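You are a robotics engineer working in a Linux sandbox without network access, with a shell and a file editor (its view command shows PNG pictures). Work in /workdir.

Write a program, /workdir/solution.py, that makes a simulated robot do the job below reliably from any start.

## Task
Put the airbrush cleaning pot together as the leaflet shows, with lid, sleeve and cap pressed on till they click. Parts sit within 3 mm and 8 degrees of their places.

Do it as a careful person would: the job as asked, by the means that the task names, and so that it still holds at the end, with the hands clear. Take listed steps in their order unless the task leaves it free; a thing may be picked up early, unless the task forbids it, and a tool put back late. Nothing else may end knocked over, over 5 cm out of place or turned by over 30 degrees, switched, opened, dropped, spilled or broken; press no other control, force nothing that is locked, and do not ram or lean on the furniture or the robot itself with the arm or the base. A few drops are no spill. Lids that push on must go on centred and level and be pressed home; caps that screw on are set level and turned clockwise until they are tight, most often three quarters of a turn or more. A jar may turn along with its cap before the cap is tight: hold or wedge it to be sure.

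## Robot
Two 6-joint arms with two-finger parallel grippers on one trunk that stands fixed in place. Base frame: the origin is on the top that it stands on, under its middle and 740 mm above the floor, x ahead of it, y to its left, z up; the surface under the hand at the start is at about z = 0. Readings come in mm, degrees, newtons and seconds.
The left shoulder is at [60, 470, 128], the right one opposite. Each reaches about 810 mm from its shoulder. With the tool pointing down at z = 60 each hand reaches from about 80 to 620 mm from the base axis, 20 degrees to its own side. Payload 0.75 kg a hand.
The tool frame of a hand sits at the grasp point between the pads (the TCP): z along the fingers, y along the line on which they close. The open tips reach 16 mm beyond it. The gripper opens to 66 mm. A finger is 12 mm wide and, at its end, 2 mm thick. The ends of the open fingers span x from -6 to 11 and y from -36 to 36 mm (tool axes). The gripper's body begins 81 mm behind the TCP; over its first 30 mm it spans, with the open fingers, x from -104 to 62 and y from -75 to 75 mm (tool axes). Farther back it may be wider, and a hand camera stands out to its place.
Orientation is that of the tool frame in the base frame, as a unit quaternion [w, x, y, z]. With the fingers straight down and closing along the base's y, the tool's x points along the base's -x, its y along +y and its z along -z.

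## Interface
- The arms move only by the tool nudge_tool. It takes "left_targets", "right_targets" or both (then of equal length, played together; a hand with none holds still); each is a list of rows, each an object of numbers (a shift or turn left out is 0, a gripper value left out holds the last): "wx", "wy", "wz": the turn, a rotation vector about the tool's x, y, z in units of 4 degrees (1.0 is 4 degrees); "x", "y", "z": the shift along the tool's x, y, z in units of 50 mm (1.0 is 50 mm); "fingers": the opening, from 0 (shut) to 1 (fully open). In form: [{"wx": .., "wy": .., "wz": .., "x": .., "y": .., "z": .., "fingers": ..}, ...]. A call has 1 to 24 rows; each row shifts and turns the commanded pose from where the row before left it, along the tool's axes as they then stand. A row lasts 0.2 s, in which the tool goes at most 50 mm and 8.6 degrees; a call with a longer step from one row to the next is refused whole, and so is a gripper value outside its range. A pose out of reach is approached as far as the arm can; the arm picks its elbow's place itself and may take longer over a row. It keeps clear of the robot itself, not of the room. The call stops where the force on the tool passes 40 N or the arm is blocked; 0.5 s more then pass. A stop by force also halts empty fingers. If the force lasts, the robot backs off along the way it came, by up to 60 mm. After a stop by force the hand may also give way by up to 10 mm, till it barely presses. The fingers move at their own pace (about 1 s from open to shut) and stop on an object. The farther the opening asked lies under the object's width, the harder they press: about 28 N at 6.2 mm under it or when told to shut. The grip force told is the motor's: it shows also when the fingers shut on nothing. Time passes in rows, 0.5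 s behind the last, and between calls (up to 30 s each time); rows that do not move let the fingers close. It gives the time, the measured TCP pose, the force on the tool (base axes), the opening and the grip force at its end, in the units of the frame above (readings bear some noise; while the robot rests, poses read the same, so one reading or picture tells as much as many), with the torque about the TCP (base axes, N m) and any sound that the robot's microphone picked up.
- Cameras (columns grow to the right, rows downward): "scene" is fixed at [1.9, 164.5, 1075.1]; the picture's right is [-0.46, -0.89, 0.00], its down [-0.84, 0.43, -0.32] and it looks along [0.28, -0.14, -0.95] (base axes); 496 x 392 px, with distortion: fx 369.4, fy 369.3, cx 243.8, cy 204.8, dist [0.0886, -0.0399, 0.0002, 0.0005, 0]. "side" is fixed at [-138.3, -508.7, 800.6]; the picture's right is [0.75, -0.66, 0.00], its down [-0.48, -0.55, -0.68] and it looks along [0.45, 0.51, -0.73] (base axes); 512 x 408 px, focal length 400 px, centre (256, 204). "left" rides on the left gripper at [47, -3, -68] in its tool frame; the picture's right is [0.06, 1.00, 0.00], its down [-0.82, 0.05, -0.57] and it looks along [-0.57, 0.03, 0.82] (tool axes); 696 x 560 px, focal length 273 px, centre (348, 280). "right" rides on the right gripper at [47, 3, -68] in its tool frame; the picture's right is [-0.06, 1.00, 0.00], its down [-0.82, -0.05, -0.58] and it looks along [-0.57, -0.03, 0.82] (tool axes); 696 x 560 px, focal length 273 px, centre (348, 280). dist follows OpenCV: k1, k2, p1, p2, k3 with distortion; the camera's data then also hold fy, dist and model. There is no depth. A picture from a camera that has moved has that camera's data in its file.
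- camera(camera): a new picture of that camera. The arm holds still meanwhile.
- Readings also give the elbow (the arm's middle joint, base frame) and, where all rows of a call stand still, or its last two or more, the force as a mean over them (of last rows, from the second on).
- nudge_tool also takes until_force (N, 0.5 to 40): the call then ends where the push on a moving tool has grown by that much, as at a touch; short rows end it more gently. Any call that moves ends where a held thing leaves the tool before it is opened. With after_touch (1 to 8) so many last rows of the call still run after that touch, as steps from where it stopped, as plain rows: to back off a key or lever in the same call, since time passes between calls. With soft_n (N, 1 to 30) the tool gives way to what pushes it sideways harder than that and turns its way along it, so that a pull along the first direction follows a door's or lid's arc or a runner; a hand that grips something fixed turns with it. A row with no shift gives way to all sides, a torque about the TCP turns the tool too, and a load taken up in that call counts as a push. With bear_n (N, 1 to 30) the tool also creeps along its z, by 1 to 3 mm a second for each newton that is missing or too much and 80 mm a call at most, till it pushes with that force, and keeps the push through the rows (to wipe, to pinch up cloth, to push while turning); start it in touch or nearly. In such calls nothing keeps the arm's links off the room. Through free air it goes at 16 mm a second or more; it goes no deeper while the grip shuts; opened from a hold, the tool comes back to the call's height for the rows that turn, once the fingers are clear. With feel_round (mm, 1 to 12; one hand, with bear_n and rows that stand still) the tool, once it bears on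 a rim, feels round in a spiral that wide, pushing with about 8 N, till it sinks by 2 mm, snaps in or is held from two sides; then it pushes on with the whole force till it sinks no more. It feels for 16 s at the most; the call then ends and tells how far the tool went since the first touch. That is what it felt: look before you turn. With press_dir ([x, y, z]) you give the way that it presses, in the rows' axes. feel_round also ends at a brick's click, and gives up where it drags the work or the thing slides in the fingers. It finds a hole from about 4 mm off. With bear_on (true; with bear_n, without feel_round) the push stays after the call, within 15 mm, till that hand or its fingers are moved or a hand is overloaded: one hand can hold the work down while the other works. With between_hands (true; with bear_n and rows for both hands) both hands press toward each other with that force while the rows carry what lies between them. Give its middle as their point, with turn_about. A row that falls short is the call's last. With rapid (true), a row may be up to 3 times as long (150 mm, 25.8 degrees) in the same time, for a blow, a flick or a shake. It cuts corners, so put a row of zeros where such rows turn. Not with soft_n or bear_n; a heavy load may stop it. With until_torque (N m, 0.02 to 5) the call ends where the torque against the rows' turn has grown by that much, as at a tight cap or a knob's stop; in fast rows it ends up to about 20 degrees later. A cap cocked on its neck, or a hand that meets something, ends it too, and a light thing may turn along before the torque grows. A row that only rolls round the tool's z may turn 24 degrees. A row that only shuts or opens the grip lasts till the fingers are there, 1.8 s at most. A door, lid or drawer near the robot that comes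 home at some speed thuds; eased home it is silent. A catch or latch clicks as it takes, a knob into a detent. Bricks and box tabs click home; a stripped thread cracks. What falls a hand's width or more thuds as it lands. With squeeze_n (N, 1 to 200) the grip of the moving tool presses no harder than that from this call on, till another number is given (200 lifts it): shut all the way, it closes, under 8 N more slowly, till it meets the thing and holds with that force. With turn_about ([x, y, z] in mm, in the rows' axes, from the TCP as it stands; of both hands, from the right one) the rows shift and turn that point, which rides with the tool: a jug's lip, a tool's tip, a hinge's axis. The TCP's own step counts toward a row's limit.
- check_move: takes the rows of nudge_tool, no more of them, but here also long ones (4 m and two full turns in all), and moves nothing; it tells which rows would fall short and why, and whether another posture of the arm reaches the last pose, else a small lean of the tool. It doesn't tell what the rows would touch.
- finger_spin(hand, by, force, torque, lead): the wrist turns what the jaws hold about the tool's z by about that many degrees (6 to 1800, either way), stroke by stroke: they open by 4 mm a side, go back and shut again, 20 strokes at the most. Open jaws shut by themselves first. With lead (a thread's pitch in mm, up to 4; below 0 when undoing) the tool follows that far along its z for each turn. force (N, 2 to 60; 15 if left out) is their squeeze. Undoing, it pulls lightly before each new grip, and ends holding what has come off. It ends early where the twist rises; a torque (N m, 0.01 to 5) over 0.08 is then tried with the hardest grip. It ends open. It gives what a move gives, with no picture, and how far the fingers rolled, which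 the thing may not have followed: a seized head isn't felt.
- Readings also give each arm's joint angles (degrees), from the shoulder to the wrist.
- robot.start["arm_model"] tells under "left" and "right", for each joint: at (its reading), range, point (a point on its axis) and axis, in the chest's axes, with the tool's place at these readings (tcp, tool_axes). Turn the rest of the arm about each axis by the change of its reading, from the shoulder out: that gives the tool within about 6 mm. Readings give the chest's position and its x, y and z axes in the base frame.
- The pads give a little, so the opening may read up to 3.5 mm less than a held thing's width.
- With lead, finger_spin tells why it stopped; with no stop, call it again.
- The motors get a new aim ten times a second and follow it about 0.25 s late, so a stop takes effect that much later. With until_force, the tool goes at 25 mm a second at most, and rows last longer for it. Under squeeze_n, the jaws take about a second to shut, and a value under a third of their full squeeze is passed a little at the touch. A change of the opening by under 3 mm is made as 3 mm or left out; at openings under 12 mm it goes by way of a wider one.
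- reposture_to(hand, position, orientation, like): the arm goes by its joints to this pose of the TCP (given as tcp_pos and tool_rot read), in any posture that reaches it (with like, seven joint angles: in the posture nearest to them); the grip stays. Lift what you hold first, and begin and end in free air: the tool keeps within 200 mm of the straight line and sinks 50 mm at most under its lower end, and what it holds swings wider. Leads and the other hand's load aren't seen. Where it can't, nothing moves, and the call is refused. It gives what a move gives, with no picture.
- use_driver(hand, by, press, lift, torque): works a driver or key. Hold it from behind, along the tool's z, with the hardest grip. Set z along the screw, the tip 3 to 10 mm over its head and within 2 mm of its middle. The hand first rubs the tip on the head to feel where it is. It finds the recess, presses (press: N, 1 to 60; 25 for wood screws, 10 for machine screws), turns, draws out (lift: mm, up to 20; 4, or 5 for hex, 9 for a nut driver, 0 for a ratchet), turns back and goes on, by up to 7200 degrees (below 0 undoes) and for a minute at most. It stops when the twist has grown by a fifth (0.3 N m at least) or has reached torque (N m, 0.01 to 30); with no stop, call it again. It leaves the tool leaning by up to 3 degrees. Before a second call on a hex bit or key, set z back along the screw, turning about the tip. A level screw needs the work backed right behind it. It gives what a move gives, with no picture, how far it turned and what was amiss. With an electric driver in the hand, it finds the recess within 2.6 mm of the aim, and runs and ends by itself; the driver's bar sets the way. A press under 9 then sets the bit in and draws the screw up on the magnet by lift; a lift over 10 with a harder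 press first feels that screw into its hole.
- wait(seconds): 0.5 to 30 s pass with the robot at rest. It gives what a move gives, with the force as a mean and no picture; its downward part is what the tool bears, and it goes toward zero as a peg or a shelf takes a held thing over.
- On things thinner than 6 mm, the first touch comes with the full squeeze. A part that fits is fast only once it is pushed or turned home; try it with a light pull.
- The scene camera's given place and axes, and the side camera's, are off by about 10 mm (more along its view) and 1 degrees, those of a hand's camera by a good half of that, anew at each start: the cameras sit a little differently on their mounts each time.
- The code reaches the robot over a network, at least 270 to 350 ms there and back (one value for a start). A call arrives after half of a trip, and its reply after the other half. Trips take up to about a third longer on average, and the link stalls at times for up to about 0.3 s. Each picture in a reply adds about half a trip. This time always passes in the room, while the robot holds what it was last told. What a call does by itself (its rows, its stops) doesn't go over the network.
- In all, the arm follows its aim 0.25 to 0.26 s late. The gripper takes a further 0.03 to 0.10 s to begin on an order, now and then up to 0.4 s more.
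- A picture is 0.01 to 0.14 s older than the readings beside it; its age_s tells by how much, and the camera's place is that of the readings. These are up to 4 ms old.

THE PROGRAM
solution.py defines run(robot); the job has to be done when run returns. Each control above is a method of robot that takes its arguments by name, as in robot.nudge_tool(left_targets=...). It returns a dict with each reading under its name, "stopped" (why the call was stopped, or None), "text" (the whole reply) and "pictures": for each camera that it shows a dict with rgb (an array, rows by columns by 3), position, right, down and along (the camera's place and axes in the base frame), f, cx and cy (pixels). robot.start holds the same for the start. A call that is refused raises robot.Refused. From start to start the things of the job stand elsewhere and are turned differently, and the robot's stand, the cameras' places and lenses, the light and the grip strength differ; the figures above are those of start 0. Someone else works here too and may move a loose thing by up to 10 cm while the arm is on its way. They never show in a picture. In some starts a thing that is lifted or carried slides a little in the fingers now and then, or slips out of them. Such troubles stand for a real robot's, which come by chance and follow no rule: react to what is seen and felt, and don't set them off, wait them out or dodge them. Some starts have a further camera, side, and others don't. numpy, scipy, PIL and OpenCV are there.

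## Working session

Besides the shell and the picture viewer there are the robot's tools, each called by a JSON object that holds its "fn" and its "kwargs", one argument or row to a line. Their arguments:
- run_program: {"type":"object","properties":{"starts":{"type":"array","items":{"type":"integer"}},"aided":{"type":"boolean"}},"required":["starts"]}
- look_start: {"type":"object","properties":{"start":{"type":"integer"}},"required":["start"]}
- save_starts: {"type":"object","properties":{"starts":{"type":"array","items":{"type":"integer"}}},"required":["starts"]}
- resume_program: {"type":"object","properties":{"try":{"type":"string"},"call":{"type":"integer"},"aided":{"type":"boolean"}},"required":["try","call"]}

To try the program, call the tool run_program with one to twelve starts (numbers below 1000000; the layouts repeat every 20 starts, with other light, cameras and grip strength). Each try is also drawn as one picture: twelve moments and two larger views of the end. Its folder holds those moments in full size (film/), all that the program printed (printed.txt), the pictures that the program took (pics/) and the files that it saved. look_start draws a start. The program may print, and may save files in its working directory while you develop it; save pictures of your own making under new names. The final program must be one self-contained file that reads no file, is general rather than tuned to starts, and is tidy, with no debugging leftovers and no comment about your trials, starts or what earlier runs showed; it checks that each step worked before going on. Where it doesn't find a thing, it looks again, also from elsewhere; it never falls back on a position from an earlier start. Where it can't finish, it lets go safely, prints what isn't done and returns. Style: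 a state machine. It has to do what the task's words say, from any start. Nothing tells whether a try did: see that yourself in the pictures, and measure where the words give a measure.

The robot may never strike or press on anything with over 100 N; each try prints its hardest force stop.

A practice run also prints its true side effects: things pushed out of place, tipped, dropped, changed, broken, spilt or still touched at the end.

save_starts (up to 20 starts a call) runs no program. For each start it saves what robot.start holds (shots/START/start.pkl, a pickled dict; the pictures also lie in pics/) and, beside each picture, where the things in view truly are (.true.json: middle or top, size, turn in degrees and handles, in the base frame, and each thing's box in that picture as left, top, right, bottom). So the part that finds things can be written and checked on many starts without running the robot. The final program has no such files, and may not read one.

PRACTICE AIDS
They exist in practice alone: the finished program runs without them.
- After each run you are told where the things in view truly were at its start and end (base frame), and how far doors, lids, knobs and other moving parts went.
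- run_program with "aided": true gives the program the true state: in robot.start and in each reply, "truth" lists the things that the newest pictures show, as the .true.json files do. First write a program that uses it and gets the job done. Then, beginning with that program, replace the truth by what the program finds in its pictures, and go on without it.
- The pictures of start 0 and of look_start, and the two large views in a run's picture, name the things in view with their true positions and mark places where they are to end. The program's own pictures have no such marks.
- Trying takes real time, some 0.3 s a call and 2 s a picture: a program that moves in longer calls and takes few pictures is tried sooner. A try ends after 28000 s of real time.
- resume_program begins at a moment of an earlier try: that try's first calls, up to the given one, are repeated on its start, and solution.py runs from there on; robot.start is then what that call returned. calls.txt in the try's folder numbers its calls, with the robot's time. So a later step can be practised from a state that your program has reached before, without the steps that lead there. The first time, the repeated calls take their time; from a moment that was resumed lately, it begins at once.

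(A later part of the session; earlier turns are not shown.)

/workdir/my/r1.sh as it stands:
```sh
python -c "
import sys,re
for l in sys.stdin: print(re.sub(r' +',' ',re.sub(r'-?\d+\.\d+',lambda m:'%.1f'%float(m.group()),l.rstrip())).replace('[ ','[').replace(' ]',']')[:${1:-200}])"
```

```bash
cd /workdir && cat my/devtools.py my/build.py my/lg.sh my/lv.py; ls my; ls runs
```

```text
# ---- development tools
import traceback, pickle, os, time, io, sys, glob
np.set_printoptions(precision=2, suppress=True, linewidth=200)
DEVS=dict(n=0,ims=[],truth={},f=None,t=0,views=[])
def log(*a):
    if DEVS['f'] is None: DEVS['f']=open('log.txt','w')
    print(*[round(float(x),2) if isinstance(x,(float,np.floating)) else x for x in a],file=DEVS['f'],flush=True)
def called(control,args,reply):
    DEVS['n']+=1; DEVS['t']=reply.get('time',DEVS['t'])
    for t in reply.get('truth') or []: DEVS['truth'][t['name']]=t
    extra=[l for l in reply['text'].splitlines() if not l.startswith(('time','left_','right_','chest','stopped in','stops so far')) and 'joints allow a turn' not in l]
    if control!='camera' and (extra or reply['stopped']): log('      call',DEVS['n'],{k:v for k,v in args.items() if 'targets' not in k and k!='press_dir'},reply['stopped'],extra)
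def deviation(T): return np.r_[T[:3,3],turn_of(T[:3,:3])]
def describe(a,T):
    q=a.rig.joints(T); return 'lean%3.0f bend%3.0f q4%5.0f q5%4.0f q6%5.0f |'%(np.degrees(np.arccos(-T[2,2])),q[2]-11,q[3],q[4],q[5])
def truth(job):
    T=DEVS['truth']; j=np.array(T['glass jar']['centre']) if 'glass jar' in T else 0
    log('   TRUTH',*[f"{n.split()[-1]} {(np.array(T[n]['centre'])-j).tolist()} y{T[n]['yaw']} t{T[n]['tilt']};" for n in ('pot lid','rubber inlet sleeve','forked rest','felt filter','filter cap') if n in T and abs(np.array(T[n]['centre'])-j)[:2].max()<60],'jar',j)
def show(tag,part,place,views,others,*info,held=False,n=300):
    log('  ',len(DEVS['ims']),tag,part.name,*info)
    v=views[0]; P=v.tool@place if held else place
    px=v.pixels(apply(P,seen_outline(part,P,v,others)[0])); al=v.pixels(apply(P,part.skin))
    lo=np.clip(al.min(0),0,540)-25; sc=n/max((np.minimum(al.max(0),[696,560])+25-lo).max(),50); A=np.c_[np.eye(2)*sc,-lo*sc]
    im=cv2.warpAffine((255*(v.rgb/255)**.6).astype(np.uint8),A,(n,n),flags=cv2.INTER_CUBIC)
    for p in (px-lo)*sc: cv2.circle(im,tuple(int(x) for x in np.round(p)),1,(0,255,0),-1)
    im=np.ascontiguousarray(im[::-1,::-1]); cv2.putText(im,f"{len(DEVS['ims'])} {tag}",(3,14),0,.5,(255,0,255),2)
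    DEVS['ims'].append(im); cv2.imwrite('o%03d.jpg'%(len(DEVS['ims'])-1),im[...,::-1])
    devdump(dict(tag=tag,part=part,place=place,views=views,others=others,held=held),'v%03d.pkl'%(len(DEVS['ims'])-1))
class DevPickler(pickle.Pickler):
    def persistent_id(s,o):
        if isinstance(o,type) and globals().get(o.__name__) is o: return o.__name__
        if type(o) is Part: return o.name.upper()
        if o is DEVS.get('robot',s): return 'robot'
    def reducer_override(s,o):
        if isinstance(o,View): return (object.__new__,(View,),{k:v for k,v in vars(o).items() if k!='tones'})
        return NotImplemented
class DevUnpickler(pickle.Unpickler):
    def persistent_load(s,k): return DEVS.get('robot') if k=='robot' else globals()[k]
def devdump(o,f):
    with open(f,'wb') as h: DevPickler(h).dump(o)
def devload(f): return DevUnpickler(open(f,'rb')).load()
def checkpoint(job,state):
    log('==',state.__name__,job.part and job.part.name,'call',DEVS['n'],'t',DEVS['t'])
    r=job.link.reply; job.link.reply={k:v for k,v in r.items() if k not in ('pictures',)}
    devdump((job,state.__name__),'k%d.pkl'%DEVS['n']); job.link.reply=r
def resumed(robot):
    DEVS['robot']=robot
    for t in robot.start.get('truth') or []: DEVS['truth'][t['name']]=t
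    if not RESUME or robot.start.get('time',1)==0:
        job=Job(robot); return job,job.survey
    job,name=devload('/workdir/runs/%s/k%d.pkl'%RESUME); DEVS['n']=RESUME[1]
    return job,getattr(job,name)
def run(robot):
    job,state=resumed(robot)
    job.work(state)
"""build.py [final] | [TRY CALL] : concatenates src into solution.py"""
import sys,glob,re,os
os.chdir('/workdir')
s=''.join(open(f).read() for f in sorted(glob.glob('src/*.py')))
if sys.argv[1:2]==['final']:
    s=''.join(l for l in s.splitlines(True) if not l.rstrip().endswith('# DEV'))
else:
    r=(sys.argv[1],int(sys.argv[2])) if len(sys.argv)>2 else None
    k=s.index('def run(robot)')
    s=s+open('my/devtools.py').read()+'RESUME=%r\n'%(r,)
    if os.path.exists('my/patch.py'): s+=open('my/patch.py').read()
open('solution.py','w').write(s); compile(s,'solution.py','exec')
cat /workdir/runs/$1/log.txt | sed 's/np.float64//g' | sh /workdir/my/r1.sh ${2:-170} 2>/dev/null
exec(open('/workdir/my/ld.py').read())
def loadrun(d):
    L=pickle.load(open(d+'/log.pkl','rb')); st=L['start']; rigs={}
    for r in L['rigs']:
        g=Rig(st,r['side']); g.finger_mount=r['finger_mount']; g.values=r['values']; rigs[r['side']]=g
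    V=[]
    for n,side,rgb,told,jit,op in L['views']:
        p=dict(st['pictures'][side]); p.update(rgb=rgb,position=told[:3,3],right=told[:3,0],down=told[:3,1],along=told[:3,2])
        v=View(p,rigs[side],op); v.jitter=jit; v.name=n; V.append(v)
    return L,rigs,V
def tile(ims,w):
    h=max(i.shape[0] for i in ims); ww=max(i.shape[1] for i in ims)
    ims=[np.pad(i,((0,h-i.shape[0]),(0,ww-i.shape[1]),(0,0))) for i in ims]
    ims+= [np.zeros_like(ims[0])]*((-len(ims))%w)
    return np.vstack([np.hstack(ims[i:i+w]) for i in range(0,len(ims),w)])
def save(n,im): cv2.imwrite('/workdir/pics/'+n+'.png',np.ascontiguousarray(im[...,::-1]))
def rect(v,F,half,z=0,sc=8,gam=.55,grid=10):
    n=int(2*half*sc); g=(np.arange(n)+.5)/sc-half
    P=np.stack([*np.meshgrid(g,-g),np.full((n,n),z)],-1)
    im=sample(v.rgb,v.pixels(apply(F,P.reshape(-1,3))).reshape(n,n,2))
    im=(255*(im/255.)**gam).astype(np.uint8)
    for a in np.arange(-(half//grid)*grid,half,grid):
        for b in np.arange(-(half//grid)*grid,half,grid):
            cv2.drawMarker(im,(int((a+half)*sc),int((half-b)*sc)),(0,255,0) if a or b else (255,0,0),cv2.MARKER_CROSS,5)
    return im
def crop(v,c,half,n=420,gam=.8):
    cam=v.camera; d=unit(c-cam[:3,3]); x=unit(np.cross(d,EZ)); y=np.cross(x,d)
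    return rect(v,pose(c,np.c_[x,y,-d]),half,0,n/2/half,gam,1000)
NAMES={'glass jar':JAR,'pot lid':LID,'rubber inlet sleeve':SLEEVE,'forked rest':REST,'felt filter':FELT,'filter cap':CAP}
def log(*a): print(*a)
def overlay(v,part,place,others=(),n=330,held=False):
    if held: place=v.tool@place
    pts=seen_outline(part,place,v,others)[0]; px=v.pixels(apply(place,pts)); al=v.pixels(apply(place,part.skin))
    lo=np.maximum(al.min(0),0)-14; sc=n/(np.minimum(al.max(0),[696,560])+14-lo).max(); A=np.c_[np.eye(2)*sc,-lo*sc]
    im=cv2.warpAffine((255*(v.rgb/255)**.6).astype(np.uint8),A,(n,n),flags=cv2.INTER_CUBIC)
    for p in (px-lo)*sc: cv2.circle(im,tuple(np.round(p).astype(int)),1,(0,255,0),-1)
    return im[::-1,::-1]
a.png
a1.py
a2.py
a3.py
a4.py
a5.py
a6.py
a7.py
b.png
b1.py
base.py
big.py
build.py
c.py
c1.py
c2.py
c3.py
dev.py
devtools.py
e1.py
e2.py
e3.py
e4.py
e5.py
fing.py
fm.npy
g1.py
g2.py
g3.py
h1.py
h2.py
h3.py
k1.py
ld.py
lg.sh
lv.py
m0.png
m12.png
m18.png
m6.png
mont.py
mounts.pkl
old_job.py
p1.py
poses10.pkl
poses15.pkl
poses4.pkl
r1.sh
s15.txt
sheet.py
shp.py
slam.py
t1.py
v.py
002_start10
003_start10
004_start10
004_start15
004_start4
005_start10
006_start10
006_start4
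007_start0
007_start1
007_start12
007_start15
007_start17
007_start19
007_start2
007_start3
007_start5
007_start6
007_start7
007_start9
008_start1
008_start2
009_start2
010_start2
011_start1
011_start2
011_start3
012_start2
013_start2
014_start3
015_start3
016_start3
017_start3
018_start3
019_start3
020_start3
021_start3
022_start3
023_start2
023_start3
024_start2
024_start3
025_start3
```

View /workdir/start0/pics/000_scene.png

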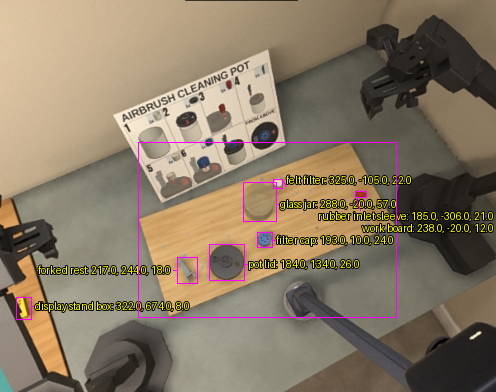

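```bash
cd /workdir && sh my/lg.sh 024_start3 200 | head -150; cat my/r1.sh; ls pics | head -50
```

```text
== survey None call 0 t 0
 search jar [315.6 38.0 12.] [305.9 48.3 12.2] 0 1 0.8 0.5
 search lid [210.6 78.0 12.] [204.3 78.5 11.8] 76 1 0.9 0.6
 search lid [210.6 78.0 12.] [204.3 78.5 11.8] 76 1 0.9 0.6
 search lid [210.6 78.0 12.] [204.3 78.5 11.8] -103 1 0.7 0.6
 search sleeve [213.1 -267.0 12.] [229.4 -264.3 21.2] -179 0 1.0 1.0
 search sleeve [213.1 -267.0 12.] [229.4 -264.3 21.2] -179 0 1.0 1.0
 search sleeve [213.1 -267.0 12.] [202.0 -269.6 21.3] 25 0 0.6 0.9
 search rest [185.6 283.0 12.] [232.9 297.3 17.8] -163 0 0.9 0.9
 search rest [185.6 283.0 12.] [232.9 297.3 17.8] -163 0 0.9 0.9
 search rest [185.6 283.0 12.] [232.8 297.4 17.8] -163 0 0.9 0.9
 search felt [230.6 173.0 12.] [230.7 170.4 11.9] 0 1 0.8 0.8
 search felt [230.6 173.0 12.] [228.6 159.8 22.8] 78 0 0.6 0.8
 search felt [230.6 173.0 12.] [232.7 179.4 22.8] -102 0 0.6 0.8
 search cap [323.1 -162.0 12.] [320.9 -161.4 11.8] 0 1 1.0 1.0
== find None call 37 t 72.1
== approach lid call 37 t 72.1
 0 spot jar 1.0 0.6 0.6 0.2
plan lid left 1.9 False lean 0 bend 88 q4 -4 q5 61 q6 73 | lean 0 bend 60 q4 -4 q5 81 q6 -112 |
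 1 spot lid 1.0 0.9 0.5 0.1
== pick lid call 43 t 99.8
grip [-0.7 0.5 0.5] 30.4 25.6 [0.7 -2.2 -0.3]
 2 held lid [(0.9)] [0.7 -0.6 0.9 0.1 0.1 0.1] 30.4 25.1
== carry lid call 52 t 111.4
 3 held lid [(0.9)] [0.7 -0.6 0.8 0.1 0.2 0.2] 30.4 25.3
== aim lid call 56 t 128.8
watch lean 50 bend 94 q4 50 q5 39 q6 -69 | 196.4
== insert lid call 59 t 137.5
 4 held lid [(0.9)] [0.7 -0.6 0.8 0.1 0.1 0.1] 30.4 25.4
 5 side lid 0.9 [-0.1 -0.2 -0.7 -0.1 0.1 0.1]
 6 jar jar 0.9 [-0.1 0.3 0.1 0.0 0.1 -0.]
peck (0, 0) 15 [-0.6 0.9 10.9] [-0.4 1.2 9.8] [-0.1 0.7 7.1] end [0.2 0.9 0.8 0.2 -0.3 -0.1] [7.2 -9.7 14.2]
== release lid call 77 t 156.4
 TRUTH lid [0.0, 0.0, 50.0] y-88.0 t0; jar [310. 46. 57.]
 7 sits lid 1.0 [1.4 -0.1 0.9 -0.2 0.1 0.4]
== press lid call 82 t 161.7
press left lean 0 bend 60 q4 -4 q5 81 q6 -100 |
 8 sits lid 0.9 [0.2 1.1 0.2 0.2 -0.1 -0.2]
touch [-0.3 0.1 3.2] [-0.6 1.7 0.4]
 push 12 [-0.3 -2.5 7.4] [-0.0 0.1 0.5 0.2 -0.1 -0.0] 0
 push 18 [4.1 -6.7 17.] [-0.1 0.1 0.4 0.3 -0.0 -0.1] 0
 call 109 {} None ['heard: snap']
 push 24 [0.6 -4.7 23.1] [-0.0 0.2 0.5 0.3 -0.1 -0.1] 1
pressed [0.5 1.6 1.7] [-6.3 10.5 -3.6]
== check lid call 111 t 205.3
 TRUTH lid [0.0, 0.0, 49.0] y-88.0 t0; jar [310. 46. 57.]
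 9 sits lid 0.9 [-0.1 1.2 -1.2 -0.0 0.0 -0.1]
== tick_off lid call 114 t 210.1
== find lid call 114 t 210.1
== approach sleeve call 114 t 210.1
plan sleeve right 5.4 False lean 42 bend140 q4 -62 q5 48 q6 -41 | lean 48 bend 83 q4 54 q5 44 q6 -82 |
 10 spot sleeve 0.9 1.0 0.4 0.1
== pick sleeve call 119 t 225.0
grip [0.9 -0.2 0.2] 13.3 13.1 [-0.4 1.2 -2.9]
 11 held sleeve [(0.9)] [-0.1 0.1 1.1 0.4 0.1 -0.3] 13.3 13.6
== carry sleeve call 128 t 237.4
 12 held sleeve [(0.9)] [-0.5 0. 1. 0.1 0.5 -0.0] 13.3 13.3
 13 lid lid 1.0 [0.3 -0.3 0.1 -0.1 0.1 0.2]
== aim sleeve call 132 t 250.5
watch lean 30 bend 83 q4 -16 q5 55 q6 23 | 201.4
== insert sleeve call 135 t 258.1
 14 lid lid 1.0 [-0.2 -0.2 -0.1 0.1 0. 0.1]
 15 side lid 1.0 [0.5 0.2 -0.4 -0.1 0.1 -0.1]
 16 held sleeve [(1.0)] [-0.7 -0.0 1.1 -0.1 0.8 0.1] 18.2 17.6
 17 held sleeve [(1.0)] [-0.7 -0.0 1.1 -0.1 0.8 0.1] 18.2 17.6
peck (0, 0) 8 [4.0 -1.2 9.9] [2.5 -0.7 9.4] [2.4 -0.7 9.3] end [0.2 -2.6 9.2 0.1 -0.5 -0.9] [9.6 4.7 9.8]
 18 lid lid 1.0 [0.1 0.1 0.1 0.0 -0.0 -0.7]
 19 side lid 1.0 [0.3 0.2 -0.7 -0.1 0.0 -0.1]
 20 held sleeve [(1.0)] [-0.8 -0.0 1.2 -0.1 1. 0.1] 18.2 18.1
 21 held sleeve [(1.0)] [-0.8 -0.0 1.2 -0.1 1. 0.1] 18.2 18.1
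peck (0, 0) 13 [1.1 0.3 13.1] [1.3 0.1 12.8] end [-0.3 -0.1 13.8 -0.5 -0.2 0.1] [-4.6 -5.5 -2.7]
 22 lid lid 1.0 [-0.1 -0.2 -0.2 -0.0 0.0 -0.1]
 23 side lid 0.9 [0.1 0.2 -0.3 -0.1 -0. -0.1]
 24 held sleeve [(0.9)] [-0.7 -0.0 1.1 -0.0 0.7 0.0] 18.2 17.7
 25 held sleeve [(0.9)] [-0.7 -0.0 1.1 -0.0 0.7 0.0] 18.2 17.7
peck (0, 0) 22 [0.5 -0.1 9.9] [0.5 -0.2 9.4] [0.4 0.4 9.8] end [0.7 -0.2 1.8 -0.1 -0.2 0.2] [0.9 0.2 5.3]
== release sleeve call 189 t 315.1
 26 lid lid 1.0 [0.6 0.4 -0.1 -0.1 -0.0 0.1]
 TRUTH lid [0.0, 0.0, 49.0] y-88.0 t0; sleeve [0.0, -31.0, 55.0] y-167.0 t0; jar [311. 47. 57.]
 27 sits sleeve 1.0 [0.0 0. 1.1 -0.6 0.0 -0.]
== press sleeve call 194 t 320.3
press left lean 8 bend 55 q4 -4 q5 76 q6 -2 |
 28 lid lid 1.0 [-0.1 0.1 0.1 -0.0 0.1 0.1]
touch [1.4 0.1 1.7] [5.5 -5.9 13.3]
 push 12 [1. -3.4 13.5] [-0.0 0.0 0.0 0.1 0.0 -0.0] 1
 push 18 [2.4 -4.5 20.1] [0.0 -0.0 0.1 -0.0 -0.1 0.0] 1
 call 212 {} None ['heard: snap']
 push 24 [-5.2 5.2 17.8] [-0.0 0.0 0.2 0.0 -0.0 -0.0] 2
pressed [1.1 0.5 0.9] [6.8 -12.1 8.9]
== check sleeve call 214 t 354.9
 29 lid lid 1.0 [-0.2 0.2 0.1 -0.0 -0.1 0.0]
 TRUTH lid [0.0, 0.0, 49.0] y-88.0 t0; sleeve [1.0, -32.0, 54.0] y-167.0 t0; jar [311. 47. 57.]
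 30 sits sleeve 1.0 [0.0 0.0 0.2 -0.0 -0.1 -0.]
== tick_off sleeve call 217 t 358.4
== find sleeve call 217 t 358.4
== approach rest call 217 t 358.4
plan rest left 6.3 False lean 42 bend135 q4 46 q5 58 q6 37 | lean 48 bend105 q4 -61 q5 39 q6 83 |
 31 spot rest 0.9 1.0 0.9 0.5
== pick rest call 220 t 365.5
grip [-0.1 -0.4 -0.7] 10.8 26.1 [0.1 6.4 0.4]
 32 held rest [(0.9)] [0.3 0.0 1.3 0.0 -1.3 0.] 10.8 25.7
== carry rest call 228 t 376.9
 33 held rest [(1.0)] [-0.1 -0.0 1.2 -0.1 0.2 0.1] 10.8 26.0
 34 lid lid 1.0 [-0. -0.3 -0.2 0.1 0.1 0.0]
== aim rest call 231 t 388.2
watch lean 40 bend 78 q4 -10 q5 42 q6 17 | 196.4
== insert rest call 234 t 397.2
 35 lid lid 1.0 [0.1 -0.1 0.3 0.1 0. 0.0]
 36 side lid 0.9 [0.0 0.2 -0.1 -0.1 -0.1 -0.1]
 37 held rest [(0.9)] [-0.1 0. 1.4 -0.1 -0.2 0.1] 10.8 25.6
 38 held rest [(0.9)] [-0.1 0. 1.4 -0.1 -0.2 0.1] 10.8 25.6
peck (0, 0) 9 [-1.0 -0.4 14.7] [-1.1 -0.4 14.4] [-1. -0.6 14.4] end [0.7 -0.3 14.1 -0.0 -0.4 -0.2] [-1.2 0.6 8.1]
 39 lid lid 1.0 [-0.1 0.1 -0.1 0. 0. -0.1]
 40 side lid 0.9 [0.3 0.3 -0.1 -0.0 -0.1 0.1]
 41 held rest [(0.9)] [-0.3 -0.1 1.4 -0.2 -0.0 0.1] 10.8 25.6
 42 held rest [(0.9)] [-0.3 -0.1 1.4 -0.2 -0.0 0.1] 10.8 25.6
peck (0, 0) 9 [-0.5 -0.4 14.8] [-0.6 -0.4 14.4] [-0.7 -0.7 14.4] end [1.0 -0.3 14.3 0.1 -0.3 -0.2] [-2.4 0.5 6.2]
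 43 lid lid 1.0 [-0.1 0.2 -0.0 0.0 0.0 0.0]
 44 side lid 0.9 [0.3 0.1 -0.1 -0.1 -0.1 -0.1]
 45 held rest [(1.0)] [-0.3 -0.1 1.3 -0.2 -0.2 0.1] 10.8 25.6
 46 held rest [(1.0)] [-0.3 -0.1 1.3 -0.2 -0.2 0.1] 10.8 25.6
peck (0, 0) 10 [-0.8 0.2 15.3] [-0.5 0.3 14.3] [-0.3 0.4 14.0] end [0.4 1.2 13.7 0.1 -0.2 0.1] [1. 1.9 8.1]
 47 lid lid 0.9 [0.3 0.7 0.1 0.0 -0.0 -0.3]
 48 side lid 1.0 [0.3 0.3 -0.3 -0.0 -0.1 0.0]
 49 held rest [(1.0)] [-0.4 -0.1 1.3 -0.2 0.1 0.1] 10.8 25.5
 50 held rest [(1.0)] [-0.4 -0.1 1.3 -0.2 0.1 0.1] 10.8 25.5
peck (0.7, 0) 12 [0.7 -0.2 15.4] [1.7 0.2 14.3] [1.5 0.1 14.3] end [0.4 1.6 14.3 -0.1 -0.4 0.3] [1.2 1.9 7.9]
 51 lid lid 1.0 [0.4 -0.1 -0.0 -0.0 -0. -0.0]
 52 side lid 0.9 [0.4 0.3 -0.3 -0.0 -0.1 0.1]
 53 held rest [(1.0)] [-0.3 -0.1 1.4 -0.3 0.0 0.2] 10.8 25.6
 54 held rest [(1.0)] [-0.3 -0.1 1.4 -0.3 0.0 0.2] 10.8 25.6
peck (-0.7, 0) 8 [-2.2 0.2 16.2] [-2.4 0.4 14.7] [-0.9 -0.7 14.7] end [1.5 -1.0 14.2 -0.1 -0.5 -0.1] [0.2 0.3 6.4]
 55 lid lid 1.0 [0.1 -0.1 0.2 0. -0.0 -0.0]
 56 side lid 0.9 [0.3 0.5 -0.5 -0.0 -0.1 0.1]
 57 held rest [(1.0)] [-0.2 -0.2 1.4 -0.3 -0.1 0.2] 10.8 26.3
 58 held rest [(1.0)] [-0.2 -0.2 1.4 -0.3 -0.1 0.2] 10.8 26.3
peck (0, 0.7) 11 [0.3 1.1 14.8] [0.2 0.6 14.3] [0.3 0.5 14.2] end [-0.4 0.3 13.0 0.0 -0.2 0.1] [-2.9 2.3 5.8]
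 push 8 [1.2 -2. 3.3] [0.1 -0.1 0.6 0.4 -0.1 -0.0] 2
 push 12 [2. -1.9 4.5] [0.1 0.2 1.1 0.4 -0.2 0.1] 2
 push 16 [4.3 -3. 9.2] [0.1 0.3 1.2 0.3 -0.6 0.5] 2
pushed [-5.8 -1.3 2.0 -0.4 0.9 0.4] [2.3 -2.8 -0.5]
== release rest call 320 t 493.1
 59 lid lid 0.9 [1.4 1.7 -0.4 -0.1 -0.1 -0.3]
 TRUTH lid [0.0, 0.0, 49.0] y-88.0 t0; sleeve [1.0, -32.0, 54.0] y-167.0 t0; rest [-1.0, 32.0, 85.0] y-89.0 t0; jar [311. 51. 57.]
 60 sits rest 1.0 [-0.3 -0.2 0.1 0.1 0.0 -0.3]
== tick_off rest call 325 t 498.2
== find rest call 325 t 498.2
== approach felt call 325 t 498.2
plan felt left 0.9 False lean 0 bend106 q4 -4 q5 53 q6 19 | leannan bend 58 q4 -4 q5 83 q6 19 |
 61 spot felt 0.8 0.9 0.4 0.1
python -c "
import sys,re
for l in sys.stdin: print(re.sub(r' +',' ',re.sub(r'-?\d+\.\d+',lambda m:'%.1f'%float(m.group()),l.rstrip())).replace('[ ','[').replace(' ]',']')[:${1:-200}])"
g1.png
```

```bash
cd /workdir && sh my/lg.sh 024_start2 200 | sed -n 14,140p; sh my/lg.sh 025_start3 200 | head -60
```

```text
 search felt [357. -105. 12.] [357.4 -101.6 23.9] -165 0 0.6 0.7
 search cap [312. 115. 12.] [308.3 111.3 11.9] 0 1 1.0 0.9
== find None call 37 t 72.3
== approach lid call 37 t 72.3
 0 spot jar 0.9 0.7 0.9 0.5
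plan lid left 1.8 False lean 10 bend114 q4 -0 q5 43 q6 -14 | lean 10 bend 56 q4 -4 q5 74 q6 6 |
 1 spot lid 0.9 1.0 0.2 0.1
== pick lid call 42 t 95.4
grip [0.0 0.0 0.0] 31.0 25.5 [-0.8 -0.4 0.]
 2 held lid [(0.9)] [0.7 0.3 0.1 -0.0 -0.1 -0.0] 31.0 25.5
== carry lid call 51 t 107.6
 3 held lid [(0.9)] [0.7 0.3 0.1 -0.2 -0.1 0.1] 31.0 26.0
== aim lid call 53 t 113.6
watch lean 50 bend105 q4 41 q5 34 q6 -55 | 224.2
== insert lid call 56 t 121.8
 4 held lid [(0.9)] [0.7 0.3 0.1 -0.2 -0.1 0.1] 31.0 25.8
 5 side lid 0.9 [-0.4 -0.2 -0.5 0.1 0.1 -0.1]
 6 jar jar 0.9 [-0.4 1.0 0.0 0. 0.2 -0.]
peck (0, 0) 10 [0.9 -0.9 13.3] [-0.3 0.8 11.0] end [0.7 -0.1 15.6 0.1 -0.3 -0.1] [3.3 -5.9 0.]
 7 held lid [(0.9)] [0.7 0.3 0.1 -0.2 -0.1 0.0] 31.0 25.6
 8 side lid 1.0 [-0.2 0.3 -0.3 0.1 0.0 0.]
 9 jar jar 0.8 [-0.5 -0.1 0.1 0.0 0.1 -0.]
peck (0, 0) 21 [-0.6 0.5 10.8] [-0.6 0.4 9.6] [-0.5 0.2 9.5] end [0.8 0.6 0.9 0.3 -0.7 -0.1] [4.8 -7.4 9.8]
== release lid call 94 t 161.5
 TRUTH lid [0.0, -1.0, 50.0] y-90.0 t0; jar [334. 11. 57.]
 10 sits lid 0.9 [0.5 0.6 0.8 0.0 0.3 -0.2]
== press lid call 99 t 166.9
press left lean 8 bend 52 q4 -4 q5 77 q6 6 |
 11 sits lid 0.9 [1.3 0.8 0.3 -0.1 -0.1 -0.1]
touch [-0.0 -0.3 0.4] [4.6 -10.4 16.4]
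 push 12 [-1.1 0.8 10.6] [-0.1 -0.1 0.1 0.2 -0.1 -0.1] 0
 push 18 [4.7 -6.5 20.] [-0.1 -0.1 0.2 0.1 -0.0 0.1] 0
 push 24 [2.8 -3.6 21.7] [-0.1 0. 0.1 0.3 0.2 0.] 0
 call 123 {} None ['heard: snap']
 push 30 [-0.2 -1.5 27.5] [-0.1 0.0 0.2 0.1 -0.0 0.1] 1
pressed [-0.5 0.5 -0.7] [0. 1.1 1.2]
== check lid call 125 t 208.9
 TRUTH lid [0.0, 0.0, 49.0] y-90.0 t0; jar [334. 10. 57.]
 12 sits lid 0.9 [0.9 0.3 -1.2 -0.0 0.0 0.1]
== tick_off lid call 128 t 213.2
== find lid call 128 t 213.2
== approach sleeve call 128 t 213.2
plan sleeve right 5.2 False lean 42 bend 57 q4 -9 q5 108 q6 -11 | lean 48 bend 91 q4 57 q5 38 q6 -82 |
 13 spot sleeve 0.1 0.0 4.2 17.7
 search sleeve [258.9 -148.4 12.] [261.6 -151.6 21.6] 134 0 0.9 1.0
 search sleeve [258.9 -148.4 12.] [261.6 -151.5 21.6] 134 0 0.9 1.0
plan sleeve right 5.0 False lean 42 bend 86 q4 -35 q5 82 q6 -41 | lean 48 bend 91 q4 57 q5 38 q6 -82 |
 14 spot sleeve 1.0 1.0 0.6 0.2
== pick sleeve call 135 t 230.5
grip [1.1 -0.1 0.0] 13.9 14.7 [0.9 5.3 -0.2]
 15 held sleeve [(0.9)] [0.1 -0.1 0.9 -0.2 -0.2 0.1] 13.0 15.1
== carry sleeve call 148 t 247.1
 16 held sleeve [(0.9)] [0.2 -0.1 0.7 -0.3 0.5 0.1] 13.0 15.5
 17 lid lid 0.9 [-0.4 -0.3 -0.1 0.1 -0.1 0.0]
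== aim sleeve call 151 t 258.0
watch lean 30 bend 67 q4 -25 q5 66 q6 50 | 195.8
== insert sleeve call 154 t 266.1
 18 lid lid 0.9 [0.1 0.1 -0.0 0.0 0.1 0.1]
 19 side lid 0.9 [0.4 0.2 -0.2 -0.1 -0.0 -0.1]
 20 held sleeve [(0.9)] [-0.1 -0.1 0.8 -0.2 0.4 0.0] 17.6 18.1
 21 held sleeve [(0.9)] [-0.1 -0.1 0.8 -0.2 0.4 0.0] 17.6 18.1
peck (0, 0) 19 [-1.3 -0.3 9.8] [-0.5 -0.8 9.6] [-0.1 -1.0 8.8] end [0.7 -0.1 1.1 0.1 -0.5 -0.3] [4.5 2.2 7.4]
== release sleeve call 176 t 289.4
 22 lid lid 1.0 [1.0 0.4 -0.0 -0.0 -0.0 0.3]
 TRUTH lid [0.0, 0.0, 49.0] y-90.0 t0; sleeve [0.0, -32.0, 55.0] y-166.0 t0; jar [334. 11. 57.]
 23 sits sleeve 1.0 [0.0 0.1 1.3 -0.5 -0.2 -0.]
== press sleeve call 181 t 294.6
press right lean 8 bend 51 q4 3 q5 80 q6 -22 |
 24 lid lid 1.0 [-0.7 -0.1 0.2 -0.1 0.0 0.1]
touch [-0.4 -0.4 2.0] [-4.6 -4.6 -2.5]
 push 12 [-7. -11. 4.2] [-0.1 0.3 -0.3 0.1 0.4 -0.1] 1
 call 203 {} None ['heard: snap']
 push 18 [1.3 2. 16.9] [-0.1 0.2 -0.1 0. 0.2 -0.0] 2
pressed [0.8 0.0 2.5] [-7.5 -12. -5.9]
== check sleeve call 205 t 334.6
 25 lid lid 1.0 [0.5 -0.0 -0.3 0.0 0.1 -0.1]
 TRUTH lid [0.0, 0.0, 49.0] y-90.0 t0; sleeve [1.0, -32.0, 54.0] y-166.0 t0; jar [334. 11. 57.]
 26 sits sleeve 1.0 [-0.3 -0.1 0.4 -0.4 0.8 -0.]
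== tick_off sleeve call 208 t 339.4
== find sleeve call 208 t 339.4
== approach rest call 208 t 339.4
plan rest left 6.3 False lean 42 bend131 q4 46 q5 58 q6 46 | lean 48 bend 94 q4 -59 q5 42 q6 86 |
 27 spot rest 0.7 1.0 0.5 0.5
== pick rest call 213 t 353.3
grip [-0.2 -0.2 0.8] 20.9 25.5 [-0.4 9.5 2.2]
TROUBLE Trouble('the fingers have missed the rest')
== recover rest call 223 t 366.4
== find rest call 226 t 371.4
 search rest [196.7 255.5 12.] [243.2 266.7 17.7] -166 0 0.8 1.0
 search rest [196.7 255.5 12.] [243.2 266.7 17.7] -166 0 0.8 1.0
== approach rest call 231 t 380.5
plan rest left 8.0 False lean 40 bend132 q4 46 q5 57 q6 -130 | lean 50 bend 97 q4 -64 q5 41 q6 -88 |
 28 spot rest 0.9 0.9 1.4 0.7
== pick rest call 234 t 388.1
grip [-0.9 -0.3 -0.5] 11.0 28.4 [-1.9 -1.4 6.7]
 29 held rest [(0.8)] [0.2 0.2 0.5 -0.1 -0.1 -0.0] 11.0 28.0
== carry rest call 241 t 398.2
 30 held rest [(0.9)] [-0.1 0.3 0.6 -0.1 2.7 -0.0] 11.0 28.9
 31 lid lid 0.7 [0.1 -0.1 -0.1 -0.0 -0.1 -0.1]
== aim rest call 244 t 409.3
watch lean 40 bend 79 q4 18 q5 41 q6 -28 | 145.3
== insert rest call 247 t 417.2
 32 lid lid 1.0 [0.0 0.1 -0.2 -0.0 0.0 0.1]
 33 side lid 1.0 [0. -0.1 0.5 0. 0.0 0.1]
 34 held rest [(0.9)] [-0.1 0.0 -0.2 -0.1 3.3 0.0] 11.0 28.1
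 35 held rest [(0.9)] [-0.1 0.0 -0.2 -0.1 3.3 0.0] 11.0 28.1
peck (0, 0) 14 [0.1 0.9 15.1] [-0.2 1.2 12.5] [-0.1 1.1 10.7] end [1.4 1.9 5.6 0.1 -0.7 0.5] [8.7 -4.3 7.8]
 push 8 [5.3 -2.9 10.2] [0.0 0.0 0.0 -0.1 0.1 0.1] 2
 push 12 [5.8 -3.6 13.1] [0. -0. 0.1 -0.1 -0.0 0.1] 2
 push 16 [6.7 -5.2 18.] [-0.0 -0.0 0.1 -0.1 -0.0 0.1] 2
pushed [0.9 1.6 5.6 0.1 -0.7 0.8] [1. -0.4 -0.7]
 36 lid lid 0.9 [-0.9 2.4 0.0 -0.1 0.1 -2.0]
 37 side lid 0.9 [-0.1 -0.1 0.4 0.2 -0.1 3.5]
 38 held rest [(0.3), (0.4), (0.4), (0.4)] [2.8 0.3 -3.2 -0.1 0.6 -0.0] 11.0 28.6
 39 held rest [(0.3), (0.4), (0.4), (0.4)] [2.8 0.3 -3.2 -0.1 0.6 -0.0] 11.0 28.6
peck (0, 0) 35 [-3.1 -0.3 17.6] [-1.4 0.4 15.4] end [-0.1 -0.1 15.4 0.5 -0.4 -0.1] [4.6 -4.5 7.5]
 40 lid lid 0.9 [-0.2 -0.2 0.1 0. 0. 0.5]
 41 side lid 1.0 [-0.3 0.1 0.4 0.3 -0.1 3.9]
 42 held rest [(0.4), (0.5), (0.4), (0.4)] [-1.2 0.1 -3.2 -0.1 4.5 -0.0] 11.0 28.6
 43 held rest [(0.4), (0.5), (0.4), (0.4)] [-1.2 0.1 -3.2 -0.1 4.5 -0.0] 11.0 28.6
peck (0, 0) 21 [2.8 -2.0 21.6] [1.5 -0.9 18.7] end [-0.1 -0.1 15.2 0.3 -0.1 -0.1] [1.1 -4.3 5.6]
 44 lid lid 0.9 [2.0 -0.1 -1.1 -0.2 0.8 -0.2]
 45 side lid 1.0 [-2.3 -0.0 1.3 0.3 -0.7 4.2]
 46 held rest [(0.5), (0.5), (0.5), (0.4)] [-1.0 -0.1 -3.6 -0.1 4.6 -0.0] 11.0 28.4
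 47 held rest [(0.5), (0.5), (0.5), (0.4)] [-1.0 -0.1 -3.6 -0.1 4.6 -0.0] 11.0 28.4
peck (0.7, 0) 20 [0.8 -1.9 16.8] [1.1 -2.0 17.0] end [-0.4 0.2 15.3 -0.1 -0.2 0.2] [3.1 -2.1 3.4]
 48 lid lid 0.9 [-0.1 -0.2 -0.4 -0.1 0.5 0.5]
[[6.9 0.3 -3.6 0.7 -4.1 0.4]
 [4.5 -0.2 3.3 1.9 0.3 0.0]
 [0. -7.9 -6.9 -1.9 -0.5 -0.0]]
0 0 [-0. 0. -2.] [-0. -2. -5.] [2. -3. -7.] 5.6 [-3. -6. -5. 8. -8. -0.]
0 0.4 [0. -1. -0.] [2. -0. -2.] [1. -1. -4.] 5.8 [1. 1. -9. 8. 5. -10.]
0 -0.4 [-1. 0. -2.] [-1. -1. -2.] [-6. -4. -3.] 5.6 [-15. -7. -6. 28. -10. -34.]
0 0.7 [-6. -1. -14.] [-3. -1. -11.] [-1. -3. -7.] 5.8 [15. -0. 4. -55. 7. 23.]
0 -0.7 [-4. -1. -0.] [-7. 0. -9.] [-8. 2. -11.] 5.7 [-9. -2. -3. -8. -9. 8.]
0 0.9 [4. -1. -1.] [2. 0. -12.] [3. -1. -16.] 5.9 [6. 4. -25. 7. 15. 5.]
0 -0.9 [-13. -1. -0.] [-16. 4. -14.] [-20. 5. -17.] 5.8 [-18. 6. -17. -5. 1. -11.]
1 0 [3. -5. 5.] [1. -5. -2.] [-3. -3. -8.] 5.7 [-5. -6. -5. 3. -6. -8.]
1 0.4 [-3. -2. -5.] [-4. 0. -7.] [-3. 4. -7.] 5.8 [-3. -5. 13. -31. -20. 40.]
1 -0.4 [9. -6. 12.] [6. -5. -0.] [1. -7. -5.] 5.7 [-9. -6. -17. 43. -2. -54.]
1 0.7 [6. 2. 3.] [6. 4. -2.] [6. 9. -7.] 5.8 [-5. 4. -9. 31. -13. -22.]
1 -0.7 [6. 5. 5.] [5. 0. 5.] [8. -5. 6.] 5.6 [-6. -15. 12. 27. -26. -22.]
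1 0.9 [10. 3. 10.] [9. 8. 12.] [12. 10. 13.] 5.7 [2. 11. 1. 42. 1. -23.]
1 -0.9 [6. -6. 9.] [6. -10. 10.] [6. -18. 12.] 5.6 [11. -11. 1. 4. 21. 12.]
2 0 [3. 6. 2.] [6. 6. 7.] [6. 2. 11.] 5.6 [5. -8. 34. -32. -26. 30.]
2 0.4 [-2. -6. 9.] [8. -13. 24.] [9. -12. 26.] 5.7 [16. 1. 5. 15. 31. -34.]
2 -0.4 [5. -0. 4.] [5. -2. 2.] [7. -2. -2.] 5.7 [2. -9. 6. 2. -16. -2.]
2 0.7 [-6. 6. 22.] [-2. 6. 29.] [-1. 3. 38.] 5.6 [0. -6. 63. -45. -22. 62.]
2 -0.7 [2. -1. 4.] [3. -2. 3.] [3. -3. -0.] 5.7 [-2. -5. -3. 16. -7. -39.]
2 0.9 [-2. -2. 9.] [-1. -5. 20.] [0. -2. 22.] 5.7 [8. 6. 13. -6. 16. -34.]
2 -0.9 [3. -2. 2.] [3. -3. -7.] [1. -5. -14.] 5.8 [-13. -10. -19. 46. -14. -48.]
```

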